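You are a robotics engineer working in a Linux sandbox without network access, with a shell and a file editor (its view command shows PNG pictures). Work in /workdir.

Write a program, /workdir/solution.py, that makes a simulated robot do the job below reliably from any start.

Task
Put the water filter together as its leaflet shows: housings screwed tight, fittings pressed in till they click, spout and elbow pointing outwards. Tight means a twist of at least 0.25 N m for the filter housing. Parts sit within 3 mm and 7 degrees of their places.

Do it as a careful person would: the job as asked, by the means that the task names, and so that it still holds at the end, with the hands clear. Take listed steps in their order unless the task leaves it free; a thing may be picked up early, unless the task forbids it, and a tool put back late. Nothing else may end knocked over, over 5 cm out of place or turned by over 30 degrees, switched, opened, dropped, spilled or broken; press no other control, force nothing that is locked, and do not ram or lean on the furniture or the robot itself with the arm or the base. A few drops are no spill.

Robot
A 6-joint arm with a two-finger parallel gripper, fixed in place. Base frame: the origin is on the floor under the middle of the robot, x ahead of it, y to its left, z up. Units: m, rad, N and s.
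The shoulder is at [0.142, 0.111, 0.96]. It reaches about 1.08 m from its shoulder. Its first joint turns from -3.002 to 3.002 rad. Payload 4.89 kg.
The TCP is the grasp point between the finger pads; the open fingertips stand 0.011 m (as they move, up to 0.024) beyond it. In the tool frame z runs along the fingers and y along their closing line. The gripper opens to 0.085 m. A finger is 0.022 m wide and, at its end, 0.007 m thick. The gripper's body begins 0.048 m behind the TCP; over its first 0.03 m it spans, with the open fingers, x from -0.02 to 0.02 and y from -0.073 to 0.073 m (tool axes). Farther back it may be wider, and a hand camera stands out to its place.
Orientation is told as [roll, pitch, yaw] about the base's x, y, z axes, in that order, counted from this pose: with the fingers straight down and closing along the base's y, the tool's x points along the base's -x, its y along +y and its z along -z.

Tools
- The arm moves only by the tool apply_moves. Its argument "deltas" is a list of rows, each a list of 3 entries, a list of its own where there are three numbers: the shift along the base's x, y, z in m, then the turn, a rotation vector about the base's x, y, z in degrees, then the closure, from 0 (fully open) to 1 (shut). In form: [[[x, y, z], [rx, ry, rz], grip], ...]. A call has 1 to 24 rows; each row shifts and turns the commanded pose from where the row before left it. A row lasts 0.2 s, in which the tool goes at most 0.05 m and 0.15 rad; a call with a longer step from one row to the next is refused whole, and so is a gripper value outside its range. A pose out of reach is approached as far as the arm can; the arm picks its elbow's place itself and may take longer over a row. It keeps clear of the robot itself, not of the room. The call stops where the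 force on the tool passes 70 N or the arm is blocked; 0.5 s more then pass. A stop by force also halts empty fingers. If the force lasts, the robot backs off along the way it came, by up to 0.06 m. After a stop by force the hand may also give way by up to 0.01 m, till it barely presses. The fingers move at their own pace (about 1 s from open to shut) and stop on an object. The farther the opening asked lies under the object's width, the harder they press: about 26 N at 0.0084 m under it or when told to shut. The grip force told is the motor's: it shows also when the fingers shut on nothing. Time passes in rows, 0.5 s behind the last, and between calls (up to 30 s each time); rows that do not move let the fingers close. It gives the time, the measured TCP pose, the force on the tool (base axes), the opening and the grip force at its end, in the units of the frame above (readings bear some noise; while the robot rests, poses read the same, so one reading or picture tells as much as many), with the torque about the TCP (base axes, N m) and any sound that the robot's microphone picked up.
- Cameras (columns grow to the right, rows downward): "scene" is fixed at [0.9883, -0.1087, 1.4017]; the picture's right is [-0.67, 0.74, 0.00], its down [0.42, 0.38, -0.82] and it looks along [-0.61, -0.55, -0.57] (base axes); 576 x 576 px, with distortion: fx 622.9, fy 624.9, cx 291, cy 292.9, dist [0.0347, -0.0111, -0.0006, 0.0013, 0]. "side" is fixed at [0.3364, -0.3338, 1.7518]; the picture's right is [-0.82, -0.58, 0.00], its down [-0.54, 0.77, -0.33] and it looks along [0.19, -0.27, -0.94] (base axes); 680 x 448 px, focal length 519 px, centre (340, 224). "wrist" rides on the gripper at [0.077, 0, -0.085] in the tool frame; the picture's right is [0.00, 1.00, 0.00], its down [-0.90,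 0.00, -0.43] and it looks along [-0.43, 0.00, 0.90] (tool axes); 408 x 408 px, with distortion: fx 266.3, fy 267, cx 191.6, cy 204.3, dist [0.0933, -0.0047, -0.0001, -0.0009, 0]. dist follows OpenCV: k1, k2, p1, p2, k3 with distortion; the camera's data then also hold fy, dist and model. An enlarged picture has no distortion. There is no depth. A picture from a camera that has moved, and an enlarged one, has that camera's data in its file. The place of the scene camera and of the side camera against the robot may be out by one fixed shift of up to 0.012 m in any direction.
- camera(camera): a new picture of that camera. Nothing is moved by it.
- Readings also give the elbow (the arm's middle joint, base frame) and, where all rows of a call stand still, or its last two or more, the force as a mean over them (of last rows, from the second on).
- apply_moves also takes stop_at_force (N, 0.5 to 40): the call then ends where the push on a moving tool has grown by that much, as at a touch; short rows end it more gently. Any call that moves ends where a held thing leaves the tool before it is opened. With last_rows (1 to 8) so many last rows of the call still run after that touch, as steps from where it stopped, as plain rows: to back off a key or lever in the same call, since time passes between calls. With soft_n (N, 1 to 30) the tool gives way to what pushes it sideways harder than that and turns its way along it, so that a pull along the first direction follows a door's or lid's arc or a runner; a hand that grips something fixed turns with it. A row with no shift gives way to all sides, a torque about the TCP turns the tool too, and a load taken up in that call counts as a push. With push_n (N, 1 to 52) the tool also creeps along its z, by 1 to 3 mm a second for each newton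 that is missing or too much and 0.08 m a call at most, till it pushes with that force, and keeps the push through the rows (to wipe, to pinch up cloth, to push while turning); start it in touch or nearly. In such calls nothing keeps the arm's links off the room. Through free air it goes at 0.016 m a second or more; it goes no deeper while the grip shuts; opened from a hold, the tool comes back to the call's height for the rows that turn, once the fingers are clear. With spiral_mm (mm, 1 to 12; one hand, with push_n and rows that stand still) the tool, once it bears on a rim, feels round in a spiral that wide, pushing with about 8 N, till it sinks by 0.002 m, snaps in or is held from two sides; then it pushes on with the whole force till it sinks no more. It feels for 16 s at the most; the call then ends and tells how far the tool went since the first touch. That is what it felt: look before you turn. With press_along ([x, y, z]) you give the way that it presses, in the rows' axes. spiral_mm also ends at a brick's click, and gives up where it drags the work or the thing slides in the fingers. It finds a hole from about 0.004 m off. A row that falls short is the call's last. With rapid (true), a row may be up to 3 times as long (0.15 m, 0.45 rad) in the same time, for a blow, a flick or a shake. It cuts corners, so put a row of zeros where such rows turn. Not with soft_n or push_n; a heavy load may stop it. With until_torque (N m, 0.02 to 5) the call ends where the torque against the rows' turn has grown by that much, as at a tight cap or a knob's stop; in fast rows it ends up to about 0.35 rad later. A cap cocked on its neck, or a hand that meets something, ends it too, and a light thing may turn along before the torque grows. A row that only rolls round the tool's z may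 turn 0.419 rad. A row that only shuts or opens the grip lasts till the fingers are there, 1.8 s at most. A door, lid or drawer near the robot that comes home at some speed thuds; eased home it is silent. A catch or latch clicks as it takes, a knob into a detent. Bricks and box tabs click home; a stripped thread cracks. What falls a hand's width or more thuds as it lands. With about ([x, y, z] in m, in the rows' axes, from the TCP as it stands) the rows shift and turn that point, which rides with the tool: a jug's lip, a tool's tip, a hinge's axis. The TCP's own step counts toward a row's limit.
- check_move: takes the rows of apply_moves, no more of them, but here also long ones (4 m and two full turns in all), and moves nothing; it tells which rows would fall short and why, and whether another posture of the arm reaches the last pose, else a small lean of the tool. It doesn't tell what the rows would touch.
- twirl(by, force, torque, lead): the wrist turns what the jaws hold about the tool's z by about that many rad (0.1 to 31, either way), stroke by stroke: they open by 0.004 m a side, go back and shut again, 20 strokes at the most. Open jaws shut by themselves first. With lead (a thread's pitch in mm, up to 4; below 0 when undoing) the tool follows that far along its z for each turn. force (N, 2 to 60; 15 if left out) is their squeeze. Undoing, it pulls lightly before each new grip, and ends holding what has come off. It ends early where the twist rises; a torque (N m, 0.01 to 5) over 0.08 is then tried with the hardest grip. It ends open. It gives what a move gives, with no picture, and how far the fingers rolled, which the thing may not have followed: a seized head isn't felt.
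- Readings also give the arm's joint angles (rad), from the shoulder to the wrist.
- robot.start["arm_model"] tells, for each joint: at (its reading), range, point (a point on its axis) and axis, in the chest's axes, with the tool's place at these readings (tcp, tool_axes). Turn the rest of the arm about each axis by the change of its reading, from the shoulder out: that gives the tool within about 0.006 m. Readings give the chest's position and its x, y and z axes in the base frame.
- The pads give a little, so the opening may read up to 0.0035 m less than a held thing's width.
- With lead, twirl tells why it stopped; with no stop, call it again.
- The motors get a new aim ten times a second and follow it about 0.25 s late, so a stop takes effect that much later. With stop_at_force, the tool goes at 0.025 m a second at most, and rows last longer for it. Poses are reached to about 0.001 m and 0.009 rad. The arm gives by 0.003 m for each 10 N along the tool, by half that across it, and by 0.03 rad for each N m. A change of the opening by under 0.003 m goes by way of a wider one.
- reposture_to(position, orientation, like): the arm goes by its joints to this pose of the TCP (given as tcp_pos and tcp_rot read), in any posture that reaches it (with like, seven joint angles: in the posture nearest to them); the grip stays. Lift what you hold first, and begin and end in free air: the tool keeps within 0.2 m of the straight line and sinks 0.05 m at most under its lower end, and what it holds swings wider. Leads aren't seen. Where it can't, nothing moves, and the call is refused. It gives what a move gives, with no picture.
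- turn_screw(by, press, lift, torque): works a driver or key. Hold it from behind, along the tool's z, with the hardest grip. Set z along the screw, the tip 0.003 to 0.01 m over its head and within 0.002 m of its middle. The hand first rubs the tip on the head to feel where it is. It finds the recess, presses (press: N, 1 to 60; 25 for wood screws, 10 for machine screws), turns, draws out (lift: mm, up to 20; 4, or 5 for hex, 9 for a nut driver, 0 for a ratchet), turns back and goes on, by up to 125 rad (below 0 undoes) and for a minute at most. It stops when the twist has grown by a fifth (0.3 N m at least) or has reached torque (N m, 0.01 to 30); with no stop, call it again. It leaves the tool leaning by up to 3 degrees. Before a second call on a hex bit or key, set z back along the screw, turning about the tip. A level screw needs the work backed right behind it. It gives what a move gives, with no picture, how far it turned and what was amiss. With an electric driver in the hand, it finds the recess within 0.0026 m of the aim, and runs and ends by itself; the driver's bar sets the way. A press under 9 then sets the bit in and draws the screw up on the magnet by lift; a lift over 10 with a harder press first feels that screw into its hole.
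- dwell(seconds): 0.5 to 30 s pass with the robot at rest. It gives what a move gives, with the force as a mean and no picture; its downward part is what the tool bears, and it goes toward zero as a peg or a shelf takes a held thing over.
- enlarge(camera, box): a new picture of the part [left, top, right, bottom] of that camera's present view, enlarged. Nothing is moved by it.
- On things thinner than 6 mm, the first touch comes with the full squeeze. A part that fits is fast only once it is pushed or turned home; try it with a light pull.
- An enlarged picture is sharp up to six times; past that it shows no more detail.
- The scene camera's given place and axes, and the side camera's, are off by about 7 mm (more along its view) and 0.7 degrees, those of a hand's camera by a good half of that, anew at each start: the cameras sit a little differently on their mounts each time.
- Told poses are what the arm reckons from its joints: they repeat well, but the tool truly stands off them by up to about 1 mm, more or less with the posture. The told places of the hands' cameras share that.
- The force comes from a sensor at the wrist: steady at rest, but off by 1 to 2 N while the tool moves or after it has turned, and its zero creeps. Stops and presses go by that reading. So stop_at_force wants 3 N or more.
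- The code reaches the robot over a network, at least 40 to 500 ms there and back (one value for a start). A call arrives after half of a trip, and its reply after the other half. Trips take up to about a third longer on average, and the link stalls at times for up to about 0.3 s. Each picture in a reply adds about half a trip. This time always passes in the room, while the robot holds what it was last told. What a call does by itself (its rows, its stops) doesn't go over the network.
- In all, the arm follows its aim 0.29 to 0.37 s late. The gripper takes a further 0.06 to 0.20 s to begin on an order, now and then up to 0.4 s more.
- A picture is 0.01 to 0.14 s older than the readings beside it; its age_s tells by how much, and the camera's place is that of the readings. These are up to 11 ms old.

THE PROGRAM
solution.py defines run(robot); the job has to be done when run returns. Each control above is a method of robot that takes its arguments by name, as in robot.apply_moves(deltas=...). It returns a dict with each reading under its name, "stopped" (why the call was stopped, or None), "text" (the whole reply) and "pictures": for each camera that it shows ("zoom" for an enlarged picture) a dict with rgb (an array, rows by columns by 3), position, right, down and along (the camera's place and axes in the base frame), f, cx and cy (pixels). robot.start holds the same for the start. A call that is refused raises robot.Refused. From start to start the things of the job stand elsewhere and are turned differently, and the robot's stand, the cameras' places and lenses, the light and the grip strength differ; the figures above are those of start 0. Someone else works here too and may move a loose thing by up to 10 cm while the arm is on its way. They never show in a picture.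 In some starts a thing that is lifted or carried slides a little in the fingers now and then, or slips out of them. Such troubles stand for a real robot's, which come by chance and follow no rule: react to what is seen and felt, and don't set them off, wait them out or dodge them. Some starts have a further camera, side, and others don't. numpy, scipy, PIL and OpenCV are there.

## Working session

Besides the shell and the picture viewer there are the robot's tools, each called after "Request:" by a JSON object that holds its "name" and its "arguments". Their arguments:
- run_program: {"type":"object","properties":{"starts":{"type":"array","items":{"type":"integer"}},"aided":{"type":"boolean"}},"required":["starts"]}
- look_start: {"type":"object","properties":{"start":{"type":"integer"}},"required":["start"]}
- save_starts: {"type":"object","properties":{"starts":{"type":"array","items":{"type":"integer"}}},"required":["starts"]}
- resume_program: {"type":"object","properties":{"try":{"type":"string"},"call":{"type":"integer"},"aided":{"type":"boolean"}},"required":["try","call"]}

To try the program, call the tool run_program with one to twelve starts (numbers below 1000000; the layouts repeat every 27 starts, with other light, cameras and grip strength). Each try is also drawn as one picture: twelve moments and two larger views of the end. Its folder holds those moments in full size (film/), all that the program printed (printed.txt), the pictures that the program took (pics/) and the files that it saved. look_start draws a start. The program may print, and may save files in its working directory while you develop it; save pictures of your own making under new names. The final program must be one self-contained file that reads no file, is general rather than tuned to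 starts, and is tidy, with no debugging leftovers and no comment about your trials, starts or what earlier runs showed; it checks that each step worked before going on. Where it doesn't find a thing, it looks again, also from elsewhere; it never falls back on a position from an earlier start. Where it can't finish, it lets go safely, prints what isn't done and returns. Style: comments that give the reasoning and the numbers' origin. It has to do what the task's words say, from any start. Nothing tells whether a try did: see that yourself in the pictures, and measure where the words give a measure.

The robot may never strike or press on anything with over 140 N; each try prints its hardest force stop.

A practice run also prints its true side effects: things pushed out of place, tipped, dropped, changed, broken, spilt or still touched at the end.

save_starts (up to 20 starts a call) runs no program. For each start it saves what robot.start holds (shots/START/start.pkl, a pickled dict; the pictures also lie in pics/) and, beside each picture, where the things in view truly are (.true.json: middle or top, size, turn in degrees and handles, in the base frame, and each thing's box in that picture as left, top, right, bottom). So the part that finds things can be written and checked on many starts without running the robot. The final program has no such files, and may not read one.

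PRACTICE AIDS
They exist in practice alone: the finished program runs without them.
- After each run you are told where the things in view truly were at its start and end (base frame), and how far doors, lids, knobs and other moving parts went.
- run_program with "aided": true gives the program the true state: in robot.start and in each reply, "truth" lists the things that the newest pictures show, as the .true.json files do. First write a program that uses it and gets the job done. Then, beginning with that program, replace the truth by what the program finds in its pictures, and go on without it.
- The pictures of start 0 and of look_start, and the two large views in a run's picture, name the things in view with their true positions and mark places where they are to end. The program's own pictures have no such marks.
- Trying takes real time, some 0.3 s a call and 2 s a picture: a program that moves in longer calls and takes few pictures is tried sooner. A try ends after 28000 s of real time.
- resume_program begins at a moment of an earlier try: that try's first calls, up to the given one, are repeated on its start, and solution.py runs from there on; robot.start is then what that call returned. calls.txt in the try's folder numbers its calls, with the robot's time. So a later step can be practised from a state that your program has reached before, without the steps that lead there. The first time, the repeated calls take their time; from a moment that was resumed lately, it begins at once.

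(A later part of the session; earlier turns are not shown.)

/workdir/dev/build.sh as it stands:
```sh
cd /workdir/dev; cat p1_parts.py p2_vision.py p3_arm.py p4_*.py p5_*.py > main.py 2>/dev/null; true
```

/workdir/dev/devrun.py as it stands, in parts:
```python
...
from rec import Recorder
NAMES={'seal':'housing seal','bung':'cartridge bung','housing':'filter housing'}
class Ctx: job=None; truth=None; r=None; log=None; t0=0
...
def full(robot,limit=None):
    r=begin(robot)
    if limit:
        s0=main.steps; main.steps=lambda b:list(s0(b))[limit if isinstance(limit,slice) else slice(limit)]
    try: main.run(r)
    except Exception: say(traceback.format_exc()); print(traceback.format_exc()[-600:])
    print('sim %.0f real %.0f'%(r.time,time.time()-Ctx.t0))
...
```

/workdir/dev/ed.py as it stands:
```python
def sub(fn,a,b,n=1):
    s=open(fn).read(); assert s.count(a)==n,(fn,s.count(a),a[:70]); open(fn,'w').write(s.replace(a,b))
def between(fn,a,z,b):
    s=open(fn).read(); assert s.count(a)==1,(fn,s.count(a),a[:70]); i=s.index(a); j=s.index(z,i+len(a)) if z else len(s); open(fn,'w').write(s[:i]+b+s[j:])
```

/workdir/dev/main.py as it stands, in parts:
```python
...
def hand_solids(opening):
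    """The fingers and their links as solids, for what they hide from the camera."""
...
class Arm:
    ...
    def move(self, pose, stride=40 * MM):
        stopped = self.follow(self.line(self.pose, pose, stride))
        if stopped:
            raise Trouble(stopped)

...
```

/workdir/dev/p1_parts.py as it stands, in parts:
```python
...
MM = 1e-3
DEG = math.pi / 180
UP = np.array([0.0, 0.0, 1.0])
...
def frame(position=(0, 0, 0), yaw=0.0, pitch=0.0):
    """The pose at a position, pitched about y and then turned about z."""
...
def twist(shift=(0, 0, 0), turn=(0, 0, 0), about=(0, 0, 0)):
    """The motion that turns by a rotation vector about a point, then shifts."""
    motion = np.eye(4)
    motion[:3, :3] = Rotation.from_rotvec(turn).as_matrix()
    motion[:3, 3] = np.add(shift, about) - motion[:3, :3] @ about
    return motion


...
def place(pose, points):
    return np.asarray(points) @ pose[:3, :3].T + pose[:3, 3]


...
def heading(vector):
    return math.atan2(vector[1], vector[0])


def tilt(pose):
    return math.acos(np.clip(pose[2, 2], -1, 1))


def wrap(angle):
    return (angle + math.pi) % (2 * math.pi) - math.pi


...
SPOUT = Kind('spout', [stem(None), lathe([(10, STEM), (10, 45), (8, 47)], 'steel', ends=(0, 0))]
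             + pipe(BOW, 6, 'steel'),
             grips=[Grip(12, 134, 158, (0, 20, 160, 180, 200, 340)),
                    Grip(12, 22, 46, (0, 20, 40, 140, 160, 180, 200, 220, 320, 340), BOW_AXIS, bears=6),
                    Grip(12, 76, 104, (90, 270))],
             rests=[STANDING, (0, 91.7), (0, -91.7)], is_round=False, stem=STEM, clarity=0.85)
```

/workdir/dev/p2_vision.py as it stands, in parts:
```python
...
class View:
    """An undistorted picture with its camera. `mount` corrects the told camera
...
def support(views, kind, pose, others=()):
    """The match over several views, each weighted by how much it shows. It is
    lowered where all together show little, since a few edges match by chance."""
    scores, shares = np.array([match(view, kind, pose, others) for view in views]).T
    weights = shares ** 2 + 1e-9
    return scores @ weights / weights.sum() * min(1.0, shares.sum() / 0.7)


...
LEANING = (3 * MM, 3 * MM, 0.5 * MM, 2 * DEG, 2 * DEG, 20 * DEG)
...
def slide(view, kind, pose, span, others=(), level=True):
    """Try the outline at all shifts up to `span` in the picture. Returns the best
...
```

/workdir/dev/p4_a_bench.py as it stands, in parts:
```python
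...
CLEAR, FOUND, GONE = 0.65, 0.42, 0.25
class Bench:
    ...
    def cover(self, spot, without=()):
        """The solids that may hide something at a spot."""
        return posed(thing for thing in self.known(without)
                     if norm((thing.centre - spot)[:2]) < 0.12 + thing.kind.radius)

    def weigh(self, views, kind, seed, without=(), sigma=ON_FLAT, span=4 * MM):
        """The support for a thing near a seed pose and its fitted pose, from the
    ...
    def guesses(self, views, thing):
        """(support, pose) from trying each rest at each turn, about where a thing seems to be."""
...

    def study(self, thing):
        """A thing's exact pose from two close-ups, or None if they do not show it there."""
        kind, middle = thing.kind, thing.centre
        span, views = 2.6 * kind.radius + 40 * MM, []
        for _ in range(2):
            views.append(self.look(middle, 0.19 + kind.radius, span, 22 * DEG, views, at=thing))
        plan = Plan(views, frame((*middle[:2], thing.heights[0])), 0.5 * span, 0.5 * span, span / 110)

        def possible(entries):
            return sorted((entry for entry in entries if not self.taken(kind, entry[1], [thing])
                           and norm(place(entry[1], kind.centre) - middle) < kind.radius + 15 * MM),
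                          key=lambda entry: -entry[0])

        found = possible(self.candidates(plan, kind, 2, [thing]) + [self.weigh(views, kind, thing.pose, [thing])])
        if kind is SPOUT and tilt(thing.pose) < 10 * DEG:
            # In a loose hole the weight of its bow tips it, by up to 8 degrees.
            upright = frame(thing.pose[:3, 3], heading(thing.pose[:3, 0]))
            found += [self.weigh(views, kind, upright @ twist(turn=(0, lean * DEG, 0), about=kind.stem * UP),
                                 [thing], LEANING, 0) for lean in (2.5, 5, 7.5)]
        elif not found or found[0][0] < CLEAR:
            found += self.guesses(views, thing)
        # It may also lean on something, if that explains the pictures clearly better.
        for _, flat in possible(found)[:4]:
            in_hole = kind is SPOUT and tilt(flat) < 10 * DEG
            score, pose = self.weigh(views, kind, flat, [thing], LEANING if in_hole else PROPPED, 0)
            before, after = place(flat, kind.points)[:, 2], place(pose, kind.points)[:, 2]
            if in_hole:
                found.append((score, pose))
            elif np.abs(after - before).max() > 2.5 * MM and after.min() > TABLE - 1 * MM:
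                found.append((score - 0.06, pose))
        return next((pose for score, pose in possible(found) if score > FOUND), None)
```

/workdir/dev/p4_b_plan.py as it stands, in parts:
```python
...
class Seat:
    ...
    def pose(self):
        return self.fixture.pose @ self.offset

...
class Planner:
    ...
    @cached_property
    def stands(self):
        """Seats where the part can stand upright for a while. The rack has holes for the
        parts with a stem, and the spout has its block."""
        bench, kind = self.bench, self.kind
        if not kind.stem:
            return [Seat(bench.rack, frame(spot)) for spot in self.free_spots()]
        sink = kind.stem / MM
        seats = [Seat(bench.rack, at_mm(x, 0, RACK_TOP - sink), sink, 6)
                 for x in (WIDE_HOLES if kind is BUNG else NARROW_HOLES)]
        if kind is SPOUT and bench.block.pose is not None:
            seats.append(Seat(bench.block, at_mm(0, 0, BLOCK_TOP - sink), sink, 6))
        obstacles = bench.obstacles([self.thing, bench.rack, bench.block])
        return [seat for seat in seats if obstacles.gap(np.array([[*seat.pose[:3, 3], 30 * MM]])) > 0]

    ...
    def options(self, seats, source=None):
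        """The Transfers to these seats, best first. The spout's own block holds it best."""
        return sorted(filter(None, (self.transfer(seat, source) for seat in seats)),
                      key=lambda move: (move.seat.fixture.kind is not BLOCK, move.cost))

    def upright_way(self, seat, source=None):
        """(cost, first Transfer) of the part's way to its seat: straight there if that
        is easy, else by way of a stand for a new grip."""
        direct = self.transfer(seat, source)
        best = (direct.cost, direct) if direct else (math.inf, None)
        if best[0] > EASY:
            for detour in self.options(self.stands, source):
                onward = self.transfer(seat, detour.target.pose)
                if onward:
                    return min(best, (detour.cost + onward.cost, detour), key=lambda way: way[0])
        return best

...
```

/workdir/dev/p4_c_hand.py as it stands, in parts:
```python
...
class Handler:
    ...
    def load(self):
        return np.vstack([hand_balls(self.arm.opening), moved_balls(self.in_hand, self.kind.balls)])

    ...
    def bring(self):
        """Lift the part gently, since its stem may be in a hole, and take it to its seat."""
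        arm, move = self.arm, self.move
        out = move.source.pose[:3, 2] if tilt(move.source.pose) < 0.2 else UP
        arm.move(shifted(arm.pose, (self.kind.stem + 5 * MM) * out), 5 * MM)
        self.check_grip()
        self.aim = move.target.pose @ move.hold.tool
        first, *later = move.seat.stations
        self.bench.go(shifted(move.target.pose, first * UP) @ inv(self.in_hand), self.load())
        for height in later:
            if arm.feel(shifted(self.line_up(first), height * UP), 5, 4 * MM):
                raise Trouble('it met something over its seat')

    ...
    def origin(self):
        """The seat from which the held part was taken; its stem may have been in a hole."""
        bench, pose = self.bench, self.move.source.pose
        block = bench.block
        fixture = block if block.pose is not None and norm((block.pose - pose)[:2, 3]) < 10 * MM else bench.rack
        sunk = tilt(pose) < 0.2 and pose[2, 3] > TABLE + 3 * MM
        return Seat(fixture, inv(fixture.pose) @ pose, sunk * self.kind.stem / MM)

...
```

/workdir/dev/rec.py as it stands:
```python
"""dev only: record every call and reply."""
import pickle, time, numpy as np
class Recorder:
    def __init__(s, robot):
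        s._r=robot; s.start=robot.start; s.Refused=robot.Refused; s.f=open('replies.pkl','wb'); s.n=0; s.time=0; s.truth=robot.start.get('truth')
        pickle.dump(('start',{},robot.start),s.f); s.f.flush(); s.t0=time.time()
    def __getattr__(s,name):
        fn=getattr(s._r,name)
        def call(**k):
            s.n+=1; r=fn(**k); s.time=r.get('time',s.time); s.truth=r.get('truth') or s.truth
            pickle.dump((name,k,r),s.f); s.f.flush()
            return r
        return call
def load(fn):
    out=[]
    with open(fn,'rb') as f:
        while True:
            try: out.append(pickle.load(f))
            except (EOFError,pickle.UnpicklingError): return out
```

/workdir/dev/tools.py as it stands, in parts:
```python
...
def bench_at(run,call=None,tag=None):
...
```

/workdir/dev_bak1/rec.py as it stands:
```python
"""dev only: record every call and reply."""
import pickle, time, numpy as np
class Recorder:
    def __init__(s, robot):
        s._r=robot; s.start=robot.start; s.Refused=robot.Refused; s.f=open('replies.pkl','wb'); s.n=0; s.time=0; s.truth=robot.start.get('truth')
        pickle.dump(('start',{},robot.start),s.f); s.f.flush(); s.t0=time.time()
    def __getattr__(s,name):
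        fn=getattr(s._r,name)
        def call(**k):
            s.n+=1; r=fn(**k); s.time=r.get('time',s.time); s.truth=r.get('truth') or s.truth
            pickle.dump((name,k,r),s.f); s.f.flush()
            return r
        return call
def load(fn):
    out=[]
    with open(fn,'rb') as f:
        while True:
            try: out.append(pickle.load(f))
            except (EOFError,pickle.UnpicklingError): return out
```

View /workdir/m.png

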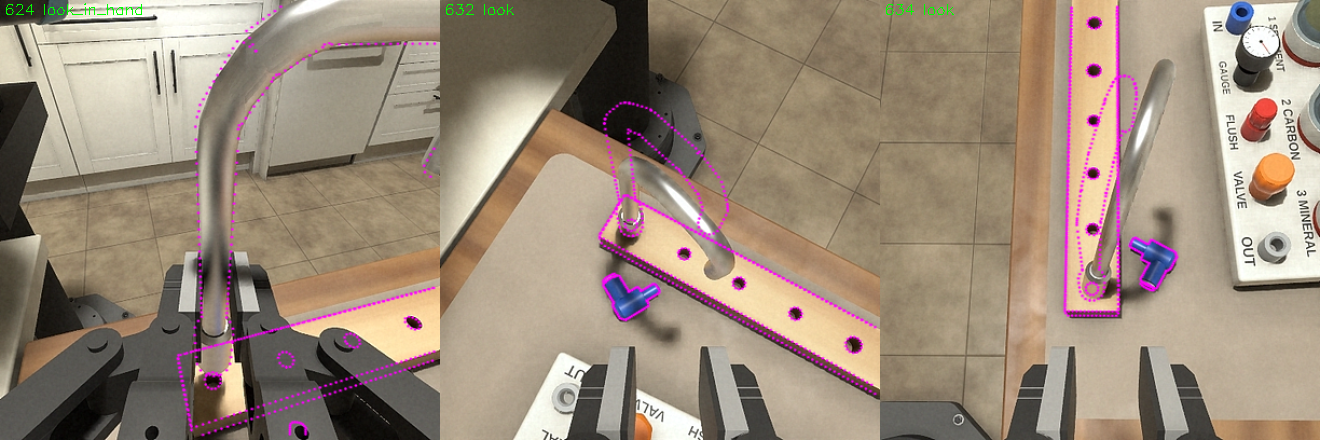

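```bash
cd /workdir/dev; grep -n "0\.2\b\|10 \* DEG" p4_*.py | grep -i tilt; cat > x.py <<'E'
from ed import *
sub('p1_parts.py',"def wrap(angle):\n    return (angle + math.pi) % (2 * math.pi) - math.pi\n",'''def stands(pose):
    """Whether a thing is the right way up; in a loose hole it may lean by 10 degrees or so."""
    return tilt(pose) < 17 * DEG
''')
sub('p4_b_plan.py',"tilt(pose) < 0.2","stands(pose)")
sub('p4_c_hand.py',"tilt(move.source.pose) < 0.2","stands(move.source.pose)")
sub('p4_c_hand.py',"tilt(pose) < 0.2","stands(pose)")
sub('p4_a_bench.py',"tilt(flat) < 10 * DEG","stands(flat)")
sub('p4_b_plan.py',"    def stands(self):","    def perches(self):")
sub('p4_b_plan.py',"self.options(self.stands","self.options(self.perches",2)
between('p4_a_bench.py',"        if kind is SPOUT and tilt(thing.pose) < 10 * DEG:","        # It may also lean on","""        if kind is SPOUT and stands(thing.pose):
            found += self.leanings(views, thing)
        elif not found or found[0][0] < CLEAR:
            found += self.guesses(views, thing)
""")
sub('p4_a_bench.py','''    def study(self, thing):''','''    def leanings(self, views, thing):
        """(support, pose) from tipping a tall thing every way about the rim of its hole."""
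        kind = thing.kind
        rim, yaw = place(thing.pose, kind.stem * UP), heading(thing.pose[:3, 0])
        tries = [twist(turn=(x * DEG, y * DEG, 0), about=rim) @ frame(rim - kind.stem * UP, yaw + turn * DEG)
                 for x, y in itertools.product(range(-12, 13, 3), repeat=2) if math.hypot(x, y) < 13
                 for turn in (-10, 0, 10)]
        tries.sort(key=lambda pose: -sum(slide(view, kind, pose, 2 * MM)[0] for view in views))
        return [self.weigh(views, kind, pose, [thing], LEANING, 0) for pose in tries[:4]]

    def study(self, thing):''')
E
grep -n "wrap(" p*.py; python3 x.py; sh build.sh; cat > t_sp.py <<'E'
from tools import *
def restudy(run,off,end,base_run,kind):
    L=load(f'/workdir/runs/{run}/replies.pkl'); SS=load(f'/workdir/runs/{run}/states.pkl')
    P=[s for s in SS if s['tag']=='picture' and s['n']<=end][-2:]; b=bench_at(base_run,max(off,100)); V=[]
    for t,p,m in zip([b.base,b.rack,b.rods]+b.things,P[0]['poses'],P[0]['mounted']): t.pose,t.mounted=p,m
    b.held=None; t=[t for t in b.things if t.kind is kind][0]
    for S in P:
        v=View(L[S['n']-off][2]['pictures']['zoom'],S['mount'],S['gains']); v.hand=[(s,S['pose']) for s in hand_solids(S['opening'])]; V.append(v)
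    it=iter(V); b.look=lambda *a,**k:next(it); t0=time.time(); p=b.study(t)
    print(run,end,p is not None and (np.round(place(p,kind.centre),4),round(tilt(p)/DEG,1),round(heading(p[:3,0])/DEG),round(support(V,kind,p,b.cover(t.centre,[t])),2)),round(time.time()-t0),[(x['centre'],x['tilt'],x['yaw']) for x in L[S['n']-off][2].get('truth') or [] if 'spout' in x['name']])
restudy('023_start11',561,634,'021_start11',SPOUT)
restudy('021_start11',0,497,'021_start11',SPOUT)
restudy('021_start5',0,114,'021_start5',SPOUT)
restudy('021_start5',0,526,'021_start5',SPOUT)
restudy('021_start9',0,517,'021_start9',SPOUT)
E
python3 t_sp.py
```

```text
p4_a_bench.py:404:        if kind is SPOUT and tilt(thing.pose) < 10 * DEG:
p4_a_bench.py:413:            in_hole = kind is SPOUT and tilt(flat) < 10 * DEG
p4_b_plan.py:57:    return place(pose, kind.points)[:, 2].min() + (kind.stem if tilt(pose) < 0.2 else 0.0)
p4_c_hand.py:148:        out = move.source.pose[:3, 2] if tilt(move.source.pose) < 0.2 else UP
p4_c_hand.py:202:        sunk = tilt(pose) < 0.2 and pose[2, 3] > TABLE + 3 * MM
p1_parts.py:78:def wrap(angle):
023_start11 634 (array([ 0.3822, -0.4598,  0.833 ]), 9.7, -17, np.float64(0.83)) 2 [([0.381, -0.46, 0.836], 10, -17.0)]
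021_start11 497 (array([ 0.6903, -0.7087,  0.8466]), 2.2, 129, np.float64(0.72)) 2 []
021_start5 114 (array([0.7165, 0.6041, 0.8462]), 1.7, -101, np.float64(0.75)) 2 []
021_start5 526 (array([0.6947, 0.6171, 0.8466]), 3.2, -146, np.float64(0.62)) 2 []
021_start9 517 (array([ 0.7261, -0.3719,  0.847 ]), 1.5, -135, np.float64(0.87)) 2 []
```

```bash
cd /workdir; cat > solution.py <<'E'
import sys; sys.path.insert(0,'/workdir/dev')
import devrun
def run(robot):
    devrun.full(robot)
E
cd dev; sed -i "s/NAMES={'seal':'housing seal'/NAMES={'spout':'swan neck spout','valve':'valve spindle','seal':'housing seal'/" devrun.py; cat > t_sum.sh <<'E'
# usage: t_sum.sh run : troubles, slides and repeated presses
for d in /workdir/runs/$1_start*; do echo "== $(basename $d)"; awk '/ take /{t=$4" "$5; n=0} /TROUBLE|check lost|dragged|Traceback|Error/{print} / press /{ if ($0 ~ / press (4|6|8|10)[ .]/) n++; if(n==3) print $1, "3+ presses", t} /watch/{split($0,a,"slid \\["); split(a[2],b,"[] ]"); if (b[1]^2+b[2]^2+b[3]^2>6) print}' $d/log.txt | sed 's/  */ /g' | cut -c1-140; done
E
```

```text
(no output)
```

Request:
{"name": "run_program", "arguments": {"starts": [0,1,2,3,4,7,8,11], "aided": true}}

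```text
start 0: the program ran to its end; ended at 1534 s after 574 calls; force stops 0; side effects: none; picture: runs/024_start0/film.png
truly, at the start (base frame, m): filter base middle [0.462, -0.661, 0.771], turned 1.0 degrees; housing seal middle [0.439, -0.829, 0.743], turned -57.0 degrees; sediment cartridge middle [0.626, -0.461, 0.789], turned -9.0 degrees; cartridge bung middle [0.538, -0.524, 0.749], turned 61.0 degrees; housing seal middle [0.35, -0.812, 0.743], turned -27.0 degrees; carbon cartridge middle [0.674, -0.726, 0.789], turned 112.0 degrees; cartridge bung middle [0.485, -0.821, 0.749], turned 136.0 degrees; housing seal middle [0.216, -0.825, 0.743], turned -139.0 degrees; mineral cartridge middle [0.733, -0.547, 0.789], turned -125.0 degrees; cartridge bung middle [0.297, -0.646, 0.749], turned -169.0 degrees; filter housing middle [0.135, -0.508, 0.809], turned -10.0 degrees; filter housing middle [0.204, -0.644, 0.809], turned 75.0 degrees; filter housing middle [0.226, -0.728, 0.809], turned -9.0 degrees; inlet elbow middle [0.639, -0.595, 0.749], turned -80.0 degrees; pressure meter middle [0.264, -0.56, 0.76], turned -112.0 degrees; flush stopper middle [0.287, -0.812, 0.756], turned 102.0 degrees
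truly, at the end (base frame, m): filter base middle [0.462, -0.659, 0.771], turned 1.0 degrees; housing seal middle [0.55, -0.631, 0.771], turned 20.0 degrees; sediment cartridge middle [0.374, -0.634, 0.837], turned -42.0 degrees; cartridge bung middle [0.373, -0.634, 0.886], turned 83.0 degrees; housing seal middle [0.373, -0.633, 0.771], turned -51.0 degrees; carbon cartridge middle [0.462, -0.633, 0.837], turned 85.0 degrees; cartridge bung middle [0.549, -0.632, 0.886], turned 87.0 degrees; housing seal middle [0.461, -0.631, 0.771], turned -78.0 degrees; mineral cartridge middle [0.549, -0.632, 0.837], turned -139.0 degrees; cartridge bung middle [0.461, -0.632, 0.886], turned 160.0 degrees; filter housing middle [0.549, -0.631, 0.844], turned 20.0 degrees; filter housing middle [0.373, -0.633, 0.844], turned 72.0 degrees; filter housing middle [0.461, -0.632, 0.844], turned 6.0 degrees; inlet elbow middle [0.344, -0.7, 0.79], turned 1.0 degrees; pressure meter middle [0.407, -0.7, 0.789], turned 36.0 degrees; flush stopper middle [0.462, -0.699, 0.785], turned -91.0 degrees
The filter is assembled.
sim 1533 real 1742

start 1: the program did not end by itself; ended at 113 s after 59 calls; force stops 0; side effects: none; picture: runs/024_start1/film.png
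truly, at the start (base frame, m): filter base middle [0.559, 0.507, 0.771], turned -88.0 degrees; housing seal middle [0.691, 0.583, 0.743], turned 170.0 degrees; sediment cartridge middle [0.523, 0.686, 0.789], turned 107.0 degrees; cartridge bung middle [0.55, 0.755, 0.749], turned -71.0 degrees; housing seal middle [0.701, 0.493, 0.743], turned 93.0 degrees; carbon cartridge middle [0.601, 0.698, 0.789], turned -174.0 degrees; cartridge bung middle [0.36, 0.742, 0.749], turned 150.0 degrees; housing seal middle [0.722, 0.338, 0.743], turned 175.0 degrees; mineral cartridge middle [0.426, 0.744, 0.789], turned 175.0 degrees; cartridge bung middle [0.677, 0.421, 0.749], turned -85.0 degrees; filter housing middle [0.476, 0.283, 0.809], turned -66.0 degrees; filter housing middle [0.38, 0.253, 0.809], turned -97.0 degrees; filter housing middle [0.623, 0.298, 0.809], turned -113.0 degrees; inlet elbow middle [0.34, 0.592, 0.749], turned 121.0 degrees; pressure meter middle [0.451, 0.356, 0.76], turned 15.0 degrees; flush stopper middle [0.334, 0.41, 0.756], turned 116.0 degrees
truly, at the end (base frame, m): filter base middle [0.559, 0.507, 0.771], turned -88.0 degrees; housing seal middle [0.691, 0.583, 0.743], turned 170.0 degrees; sediment cartridge middle [0.523, 0.686, 0.789], turned 107.0 degrees; cartridge bung middle [0.55, 0.755, 0.749], turned -71.0 degrees; housing seal middle [0.701, 0.493, 0.743], turned 93.0 degrees; carbon cartridge middle [0.601, 0.698, 0.789], turned -174.0 degrees; cartridge bung middle [0.36, 0.742, 0.749], turned 150.0 degrees; housing seal middle [0.722, 0.338, 0.743], turned 175.0 degrees; mineral cartridge middle [0.426, 0.744, 0.789], turned 175.0 degrees; cartridge bung middle [0.677, 0.421, 0.749], turned -85.0 degrees;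 filter housing middle [0.476, 0.283, 0.809], turned -66.0 degrees; filter housing middle [0.38, 0.253, 0.809], turned -97.0 degrees; filter housing middle [0.623, 0.298, 0.809], turned -113.0 degrees; inlet elbow middle [0.34, 0.592, 0.749], turned 121.0 degrees; pressure meter middle [0.451, 0.356, 0.76], turned 15.0 degrees; flush stopper middle [0.334, 0.41, 0.756], turned 116.0 degrees

start 2: the program ran to its end; ended at 1480 s after 651 calls; force stops 0; side effects: none; picture: runs/024_start2/film.png
truly, at the start (base frame, m): filter base middle [0.445, -0.65, 0.771], turned 180.0 degrees; housing seal middle [0.505, -0.831, 0.743], turned 113.0 degrees; sediment cartridge middle [0.63, -0.716, 0.789], turned 53.0 degrees; cartridge bung middle [0.721, -0.69, 0.749], turned 65.0 degrees; housing seal middle [0.402, -0.795, 0.743], turned 16.0 degrees; carbon cartridge middle [0.685, -0.549, 0.789], turned -131.0 degrees; cartridge bung middle [0.405, -0.436, 0.749], turned 126.0 degrees; housing seal middle [0.251, -0.833, 0.743], turned 87.0 degrees; mineral cartridge middle [0.698, -0.468, 0.789], turned -160.0 degrees; cartridge bung middle [0.491, -0.553, 0.749], turned 27.0 degrees; filter housing middle [0.2, -0.485, 0.809], turned -174.0 degrees; filter housing middle [0.219, -0.586, 0.809], turned -69.0 degrees; filter housing middle [0.171, -0.69, 0.809], turned -3.0 degrees; inlet elbow middle [0.243, -0.732, 0.749], turned -24.0 degrees; pressure meter middle [0.302, -0.766, 0.76], turned 37.0 degrees; flush stopper middle [0.604, -0.462, 0.763], turned 151.0 degrees
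truly, at the end (base frame, m): filter base middle [0.445, -0.65, 0.771], turned 180.0 degrees; housing seal middle [0.357, -0.676, 0.771], turned 111.0 degrees; sediment cartridge middle [0.533, -0.677, 0.837], turned 34.0 degrees; cartridge bung middle [0.357, -0.676, 0.886], turned 33.0 degrees; housing seal middle [0.445, -0.677, 0.771], turned 15.0 degrees; carbon cartridge middle [0.445, -0.677, 0.837], turned -154.0 degrees; cartridge bung middle [0.533, -0.677, 0.886], turned 158.0 degrees; housing seal middle [0.533, -0.677, 0.771], turned 119.0 degrees; mineral cartridge middle [0.358, -0.677, 0.837], turned 163.0 degrees; cartridge bung middle [0.444, -0.677, 0.886], turned 30.0 degrees; filter housing middle [0.357, -0.676, 0.844], turned -162.0 degrees; filter housing middle [0.533, -0.677, 0.844], turned -54.0 degrees; filter housing middle [0.445, -0.677, 0.844], turned 11.0 degrees; inlet elbow middle [0.563, -0.61, 0.79], turned -179.0 degrees; pressure meter middle [0.5, -0.61, 0.789], turned 3.0 degrees; flush stopper middle [0.445, -0.61, 0.785], turned 144.0 degrees
seal: something nearby has moved
sediment cartridge: stopped in row 8: the held thing left the tool; the commanded pose is now the measured one
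The filter is assembled.
sim 1480 real 1737

start 3: the program ran to its end; ended at 701 s after 318 calls; force stops 0; side effects: none; picture: runs/024_start3/film.png
truly, at the start (base frame, m): filter base middle [0.441, -0.571, 0.771], turned 1.0 degrees; housing seal middle [0.508, -0.767, 0.743], turned 73.0 degrees; sediment cartridge middle [0.713, -0.677, 0.789], turned -43.0 degrees; cartridge bung middle [0.54, -0.704, 0.749], turned -6.0 degrees; housing seal middle [0.423, -0.745, 0.743], turned 178.0 degrees; carbon cartridge middle [0.665, -0.575, 0.789], turned -129.0 degrees; cartridge bung middle [0.492, -0.7, 0.749], turned -58.0 degrees; housing seal middle [0.637, -0.67, 0.743], turned 86.0 degrees; mineral cartridge middle [0.669, -0.476, 0.789], turned 130.0 degrees; cartridge bung middle [0.427, -0.73, 0.749], turned -12.0 degrees; filter housing middle [0.24, -0.515, 0.809], turned -180.0 degrees; filter housing middle [0.237, -0.611, 0.809], turned 7.0 degrees; filter housing middle [0.261, -0.769, 0.809], turned 150.0 degrees; inlet elbow middle [0.586, -0.392, 0.749], turned 37.0 degrees; pressure meter middle [0.7, -0.398, 0.76], turned 54.0 degrees; flush stopper middle [0.178, -0.627, 0.756], turned 95.0 degrees
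truly, at the end (base frame, m): filter base middle [0.441, -0.571, 0.771], turned 1.0 degrees; housing seal middle [0.352, -0.546, 0.771], turned 81.0 degrees; sediment cartridge middle [0.353, -0.547, 0.837], turned -68.0 degrees; cartridge bung middle [0.472, -0.667, 0.751], turned 44.0 degrees; housing seal middle [0.528, -0.542, 0.771], turned -164.0 degrees; carbon cartridge middle [0.44, -0.545, 0.837], turned -141.0 degrees; cartridge bung middle [0.353, -0.547, 0.886], turned -86.0 degrees; housing seal middle [0.44, -0.544, 0.771], turned -31.0 degrees; mineral cartridge middle [0.529, -0.543, 0.837], turned 112.0 degrees; cartridge bung middle [0.497, -0.44, 0.762], turned -4.0 degrees; filter housing middle [0.24, -0.515, 0.809], turned -180.0 degrees; filter housing middle [0.237, -0.611, 0.809], turned 7.0 degrees; filter housing middle [0.261, -0.769, 0.809], turned 150.0 degrees; inlet elbow middle [0.586, -0.392, 0.749], turned 37.0 degrees; pressure meter middle [0.7, -0.398, 0.76], turned 54.0 degrees; flush stopper middle [0.178, -0.627, 0.756], turned 95.0 degrees
bung: something nearby has moved
bung: something nearby has moved
bung: something nearby has moved
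Not done: bung, bung, housing, housing, housing, pressure meter, flush stopper, valve, spout, inlet elbow
sim 701 real 1083

start 4: the program ran to its end; ended at 1758 s after 699 calls; force stops 0; side effects: none; picture: runs/024_start4/film.png
truly, at the start (base frame, m): filter base middle [0.55, 0.495, 0.771], turned -90.0 degrees; housing seal middle [0.699, 0.631, 0.743], turned -100.0 degrees; sediment cartridge middle [0.404, 0.805, 0.789], turned 66.0 degrees; cartridge bung middle [0.439, 0.536, 0.749], turned -100.0 degrees; housing seal middle [0.715, 0.492, 0.743], turned 126.0 degrees; carbon cartridge middle [0.588, 0.674, 0.789], turned 171.0 degrees; cartridge bung middle [0.687, 0.525, 0.749], turned 77.0 degrees; housing seal middle [0.688, 0.371, 0.743], turned 24.0 degrees; mineral cartridge middle [0.516, 0.715, 0.789], turned 125.0 degrees; cartridge bung middle [0.352, 0.714, 0.749], turned 10.0 degrees; filter housing middle [0.408, 0.271, 0.809], turned 93.0 degrees; filter housing middle [0.57, 0.269, 0.809], turned -84.0 degrees; filter housing middle [0.711, 0.28, 0.809], turned 74.0 degrees; inlet elbow middle [0.338, 0.645, 0.749], turned -142.0 degrees; pressure meter middle [0.453, 0.712, 0.76], turned -4.0 degrees; flush stopper middle [0.447, 0.476, 0.756], turned -31.0 degrees
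truly, at the end (base frame, m): filter base middle [0.55, 0.495, 0.771], turned -91.0 degrees; housing seal middle [0.576, 0.406, 0.771], turned -72.0 degrees; sediment cartridge middle [0.579, 0.583, 0.837], turned 52.0 degrees; cartridge bung middle [0.576, 0.407, 0.886], turned -71.0 degrees; housing seal middle [0.577, 0.494, 0.771], turned 168.0 degrees; carbon cartridge middle [0.577, 0.494, 0.837], turned 37.0 degrees; cartridge bung middle [0.577, 0.495, 0.886], turned 55.0 degrees; housing seal middle [0.579, 0.583, 0.771], turned 2.0 degrees; mineral cartridge middle [0.576, 0.407, 0.837], turned 99.0 degrees; cartridge bung middle [0.579, 0.582, 0.886], turned -8.0 degrees; filter housing middle [0.576, 0.406, 0.844], turned 92.0 degrees; filter housing middle [0.579, 0.582, 0.844], turned -63.0 degrees; filter housing middle [0.577, 0.494, 0.844], turned 77.0 degrees; inlet elbow middle [0.512, 0.614, 0.79], turned -90.0 degrees; pressure meter middle [0.511, 0.55, 0.789], turned -88.0 degrees; flush stopper middle [0.51, 0.495, 0.785], turned -43.0 degrees
seal: it does not show in the fingers
seal: it met nothing where its seat should be
seal: something nearby has moved
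The filter is assembled.
sim 1758 real 1950

start 7: the program ran to its end; ended at 1532 s after 666 calls; force stops 0; side effects: none; picture: runs/024_start7/film.png
truly, at the start (base frame, m): filter base middle [0.374, -0.585, 0.771], turned 177.0 degrees; housing seal middle [0.682, -0.495, 0.743], turned -100.0 degrees; sediment cartridge middle [0.363, -0.722, 0.789], turned 150.0 degrees; cartridge bung middle [0.327, -0.386, 0.749], turned -35.0 degrees; housing seal middle [0.178, -0.839, 0.743], turned -70.0 degrees; carbon cartridge middle [0.634, -0.416, 0.789], turned -4.0 degrees; cartridge bung middle [0.69, -0.674, 0.749], turned -171.0 degrees; housing seal middle [0.258, -0.727, 0.743], turned 178.0 degrees; mineral cartridge middle [0.571, -0.555, 0.789], turned -154.0 degrees; cartridge bung middle [0.436, -0.479, 0.749], turned -164.0 degrees; filter housing middle [0.154, -0.473, 0.809], turned -167.0 degrees; filter housing middle [0.147, -0.597, 0.809], turned -63.0 degrees; filter housing middle [0.178, -0.679, 0.809], turned 179.0 degrees; inlet elbow middle [0.675, -0.576, 0.749], turned 8.0 degrees; pressure meter middle [0.18, -0.385, 0.76], turned 163.0 degrees; flush stopper middle [0.475, -0.388, 0.756], turned -7.0 degrees
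truly, at the end (base frame, m): filter base middle [0.374, -0.584, 0.771], turned 176.0 degrees; housing seal middle [0.372, -0.611, 0.771], turned -163.0 degrees; sediment cartridge middle [0.46, -0.618, 0.837], turned 156.0 degrees; cartridge bung middle [0.459, -0.617, 0.886], turned -13.0 degrees; housing seal middle [0.284, -0.605, 0.771], turned 15.0 degrees; carbon cartridge middle [0.372, -0.612, 0.837], turned -33.0 degrees; cartridge bung middle [0.284, -0.606, 0.886], turned 139.0 degrees; housing seal middle [0.459, -0.617, 0.771], turned -171.0 degrees; mineral cartridge middle [0.284, -0.606, 0.837], turned 101.0 degrees; cartridge bung middle [0.372, -0.612, 0.886], turned -150.0 degrees; filter housing middle [0.372, -0.611, 0.844], turned -146.0 degrees; filter housing middle [0.284, -0.605, 0.844], turned -43.0 degrees; filter housing middle [0.46, -0.617, 0.844], turned -171.0 degrees; inlet elbow middle [0.495, -0.553, 0.79], turned 176.0 degrees; pressure meter middle [0.432, -0.548, 0.789], turned -159.0 degrees; flush stopper middle [0.377, -0.544, 0.785], turned -22.0 degrees
seal: something nearby has moved
mineral cartridge: stopped in row 9: the held thing left the tool; the commanded pose is now the measured one
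spout: stopped in row 8: the held thing left the tool; the commanded pose is now the measured one
The filter is assembled.
sim 1532 real 1809

start 8: the program ran to its end; ended at 1540 s after 573 calls; force stops 0; side effects: none; picture: runs/024_start8/film.png
truly, at the start (base frame, m): filter base middle [0.547, 0.476, 0.771], turned 91.0 degrees; housing seal middle [0.535, 0.671, 0.743], turned 52.0 degrees; sediment cartridge middle [0.653, 0.466, 0.789], turned -87.0 degrees; cartridge bung middle [0.468, 0.709, 0.749], turned -47.0 degrees; housing seal middle [0.695, 0.384, 0.743], turned -136.0 degrees; carbon cartridge middle [0.666, 0.719, 0.789], turned -161.0 degrees; cartridge bung middle [0.431, 0.338, 0.749], turned 133.0 degrees; housing seal middle [0.719, 0.292, 0.743], turned 100.0 degrees; mineral cartridge middle [0.385, 0.733, 0.789], turned 32.0 degrees; cartridge bung middle [0.332, 0.295, 0.749], turned -139.0 degrees; filter housing middle [0.459, 0.2, 0.809], turned -124.0 degrees; filter housing middle [0.564, 0.162, 0.809], turned -137.0 degrees; filter housing middle [0.785, 0.21, 0.809], turned 174.0 degrees; inlet elbow middle [0.498, 0.305, 0.749], turned -156.0 degrees; pressure meter middle [0.331, 0.398, 0.76], turned 102.0 degrees; flush stopper middle [0.444, 0.26, 0.749], turned -112.0 degrees
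truly, at the end (base frame, m): filter base middle [0.546, 0.476, 0.771], turned 90.0 degrees; housing seal middle [0.519, 0.388, 0.771], turned 38.0 degrees; sediment cartridge middle [0.52, 0.387, 0.837], turned -83.0 degrees; cartridge bung middle [0.519, 0.475, 0.886], turned -61.0 degrees; housing seal middle [0.519, 0.563, 0.771], turned -89.0 degrees; carbon cartridge middle [0.519, 0.476, 0.837], turned -176.0 degrees; cartridge bung middle [0.519, 0.563, 0.886], turned -178.0 degrees; housing seal middle [0.519, 0.475, 0.771], turned 132.0 degrees; mineral cartridge middle [0.519, 0.563, 0.837], turned 20.0 degrees; cartridge bung middle [0.521, 0.387, 0.886], turned -139.0 degrees; filter housing middle [0.519, 0.563, 0.844], turned -91.0 degrees; filter housing middle [0.52, 0.387, 0.844], turned -118.0 degrees; filter housing middle [0.519, 0.475, 0.844], turned -170.0 degrees; inlet elbow middle [0.587, 0.358, 0.79], turned 89.0 degrees; pressure meter middle [0.586, 0.421, 0.789], turned -144.0 degrees; flush stopper middle [0.586, 0.476, 0.785], turned 40.0 degrees
spout: it met nothing where its seat should be
The filter is assembled.
sim 1540 real 1741

start 11: the program ran to its end; ended at 1900 s after 825 calls; force stops 0; side effects: none; picture: runs/024_start11/film.png
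truly, at the start (base frame, m): filter base middle [0.483, -0.62, 0.771], turned -176.0 degrees; housing seal middle [0.617, -0.78, 0.743], turned 100.0 degrees; sediment cartridge middle [0.803, -0.497, 0.789], turned -87.0 degrees; cartridge bung middle [0.698, -0.509, 0.749], turned 131.0 degrees; housing seal middle [0.511, -0.786, 0.743], turned -175.0 degrees; carbon cartridge middle [0.672, -0.656, 0.789], turned -60.0 degrees; cartridge bung middle [0.291, -0.399, 0.749], turned 132.0 degrees; housing seal middle [0.427, -0.785, 0.743], turned 0.0 degrees; mineral cartridge middle [0.75, -0.614, 0.789], turned 95.0 degrees; cartridge bung middle [0.581, -0.395, 0.749], turned 59.0 degrees; filter housing middle [0.264, -0.476, 0.809], turned 10.0 degrees; filter housing middle [0.283, -0.66, 0.809], turned 150.0 degrees; filter housing middle [0.321, -0.771, 0.809], turned -97.0 degrees; inlet elbow middle [0.368, -0.488, 0.749], turned -29.0 degrees; pressure meter middle [0.555, -0.472, 0.76], turned -176.0 degrees; flush stopper middle [0.264, -0.579, 0.756], turned -30.0 degrees
truly, at the end (base frame, m): filter base middle [0.483, -0.62, 0.771], turned -176.0 degrees; housing seal middle [0.398, -0.653, 0.771], turned 87.0 degrees; sediment cartridge middle [0.573, -0.642, 0.837], turned -94.0 degrees; cartridge bung middle [0.573, -0.642, 0.886], turned 84.0 degrees; housing seal middle [0.485, -0.647, 0.771], turned -170.0 degrees; carbon cartridge middle [0.485, -0.647, 0.837], turned -38.0 degrees; cartridge bung middle [0.398, -0.654, 0.886], turned -127.0 degrees; housing seal middle [0.573, -0.641, 0.771], turned 4.0 degrees; mineral cartridge middle [0.398, -0.654, 0.837], turned 70.0 degrees; cartridge bung middle [0.486, -0.647, 0.886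], turned 83.0 degrees; filter housing middle [0.397, -0.653, 0.844], turned 25.0 degrees; filter housing middle [0.485, -0.647, 0.844], turned 142.0 degrees; filter housing middle [0.573, -0.641, 0.844], turned -80.0 degrees; inlet elbow middle [0.598, -0.572, 0.79], turned -176.0 degrees; pressure meter middle [0.535, -0.576, 0.789], turned 2.0 degrees; flush stopper middle [0.48, -0.58, 0.785], turned -30.0 degrees
bung: stopped in row 8: the held thing left the tool; the commanded pose is now the measured one
bung: something nearby has moved
housing: stopped in row 7: the held thing left the tool; the commanded pose is now the measured one
pressure meter: stopped in row 9: the held thing left the tool; the commanded pose is now the measured one
inlet elbow: stopped in row 11: the held thing left the tool; the commanded pose is now the measured one
The filter is assembled.
sim 1900 real 2049
```

```bash
cd /workdir; ls; ls dev; ls runs | tail -30; cat solution.py
```

```text
dev
dev_bak1
m.png
m2.png
pics
runs
shots
solution.py
start0
__pycache__
build.sh
cal0.npy
cal010.pkl
devrun.py
ed.py
fitshape.py
lg.sh
lib0.py
m1.py
m2.py
m3.py
m4.py
m5.py
main.py
meas.py
p1_parts.py
p2_vision.py
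p3_arm.py
p4_a_bench.py
p4_b_plan.py
p4_c_hand.py
p5_job.py
rec.py
scene0.pkl
scene1.pkl
scene10.pkl
scene11.pkl
scene14.pkl
scene15.pkl
scene2.pkl
scene3.pkl
scene5.pkl
scene6.pkl
scene8.pkl
scene9.pkl
t_cal.py
t_calls.py
t_cand.py
t_map.py
t_pics.py
t_plan.py
t_pr.py
t_probe.py
t_probe2.py
t_probe3.py
t_probe4.py
t_search.py
t_seeds.py
t_show.py
t_sp.py
t_study.py
t_sum.sh
t_top.py
t_track.py
t_watch.py
t_why.py
tools.py
x.py
013_start6
014_start0
014_start1
014_start2
014_start6
015_start0
015_start1
016_start1
016_start14
016_start3
016_start9
017_start9
018_start9
019_start9
020_start0
020_start1
021_start11
021_start3
021_start5
021_start9
022_start11
023_start11
024_start0
024_start1
024_start11
024_start2
024_start3
024_start4
024_start7
024_start8
import sys; sys.path.insert(0,'/workdir/dev')
import devrun
def run(robot):
    devrun.full(robot)
```

```bash
cd /workdir/dev; cat t_sum.sh; cat lg.sh; sh t_sum.sh 024; wc -l p*.py main.py
```

```text
# usage: t_sum.sh run : troubles, slides and repeated presses
for d in /workdir/runs/$1_start*; do echo "== $(basename $d)"; awk '/ take /{t=$4" "$5; n=0} /TROUBLE|check lost|dragged|Traceback|Error/{print} / press /{ if ($0 ~ / press (4|6|8|10)[ .]/) n++; if(n==3) print $1, "3+ presses", t} /watch/{split($0,a,"slid \\["); split(a[2],b,"[] ]"); if (b[1]^2+b[2]^2+b[3]^2>6) print}' $d/log.txt | sed 's/  */ /g' | cut -c1-140; done
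# usage: lg.sh run from to
awk -v a=$2 -v b=$3 '$1>=a && $1<=b' /workdir/runs/$1/log.txt | grep -v "INIT" | cut -c1-165 | sed 's/filter //; s/cartridge/cart/g; s/  */ /g'
== 024_start0
 539 1456 watch best 0.89 slid [-0.2 1.0 -3.2] [-2.6 0.0 -0.3] open 35.6 err[-0.5 0.6 -1.8] tilt 3/0
== 024_start1
== 024_start11
 262 538 TROUBLE in bring stopped in row 8: the held thing left the tool; the commanded pose is now the measured one
 334 683 check lost ['bung']
 334 683 TROUBLE in take something nearby has moved
 423 928 TROUBLE in bring stopped in row 7: the held thing left the tool; the commanded pose is now the measured one
 522 1247 TROUBLE in bring stopped in row 9: the held thing left the tool; the commanded pose is now the measured one
 695 1632 watch best 0.90 slid [-0.9 0.5 -3.2] [-1.0 -1.4 0.6] open 35.5 err[-0.6 0.8 -1.2] tilt 1/1
 715 1674 TROUBLE in bring stopped in row 11: the held thing left the tool; the commanded pose is now the measured one
791 3+ presses inlet elbow
== 024_start2
 68 107 check lost ['seal']
 68 107 TROUBLE in take something nearby has moved
 195 374 TROUBLE in bring stopped in row 8: the held thing left the tool; the commanded pose is now the measured one
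499 3+ presses flush stopper
556 3+ presses spout cost
617 3+ presses inlet elbow
== 024_start3
 253 553 check lost ['bung']
 253 553 TROUBLE in take something nearby has moved
 278 600 check lost ['spout block', 'spout']
 278 600 TROUBLE in take something nearby has moved
 312 691 check lost ['spout block']
 312 691 TROUBLE in take something nearby has moved
== 024_start4
 124 254 TROUBLE in watch it does not show in the fingers
 127 261 TROUBLE in watch it does not show in the fingers
 164 356 TROUBLE in press it met nothing where its seat should be
170 3+ presses spout cost
 221 456 TROUBLE in set_in it does not go into its seat
 262 569 check lost ['seal']
 262 569 TROUBLE in take something nearby has moved
 434 965 watch best 0.80 slid [0.3 0.1 -3.1] [-0.2 0.4 -0.2] open 21.6 err[-0.1 -0.1 -0.6] tilt 0/0
 521 1281 watch best 0.71 slid [0.1 0.0 -3.0] [-0.0 -0.1 -0.1] open 56.1 err[-0.5 -1.2 -0.0] tilt 0/1
638 3+ presses spout cost
== 024_start7
 90 152 check lost ['seal']
 90 152 TROUBLE in take something nearby has moved
 214 414 TROUBLE in bring stopped in row 9: the held thing left the tool; the commanded pose is now the measured one
 506 1194 TROUBLE in bring stopped in row 8: the held thing left the tool; the commanded pose is now the measured one
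 517 1203 check lost ['inlet elbow']
633 3+ presses inlet elbow
== 024_start8
 450 1230 watch best 0.91 slid [-0.2 0.9 -4.8] [0.9 -0.0 0.5] open 12.0 
 453 1239 TROUBLE in press it met nothing where its seat should be
466 3+ presses spout cost
 539 1462 watch best 0.82 slid [-0.3 -1.6 -4.2] [-1.6 0.7 3.4] open 35.6 err[-1.3 -1.2 -0.6] tilt 2/1
   302 p1_parts.py
   509 p2_vision.py
   398 p3_arm.py
   427 p4_a_bench.py
   323 p4_b_plan.py
   255 p4_c_hand.py
   176 p5_job.py
  2390 main.py
  4780 total
```

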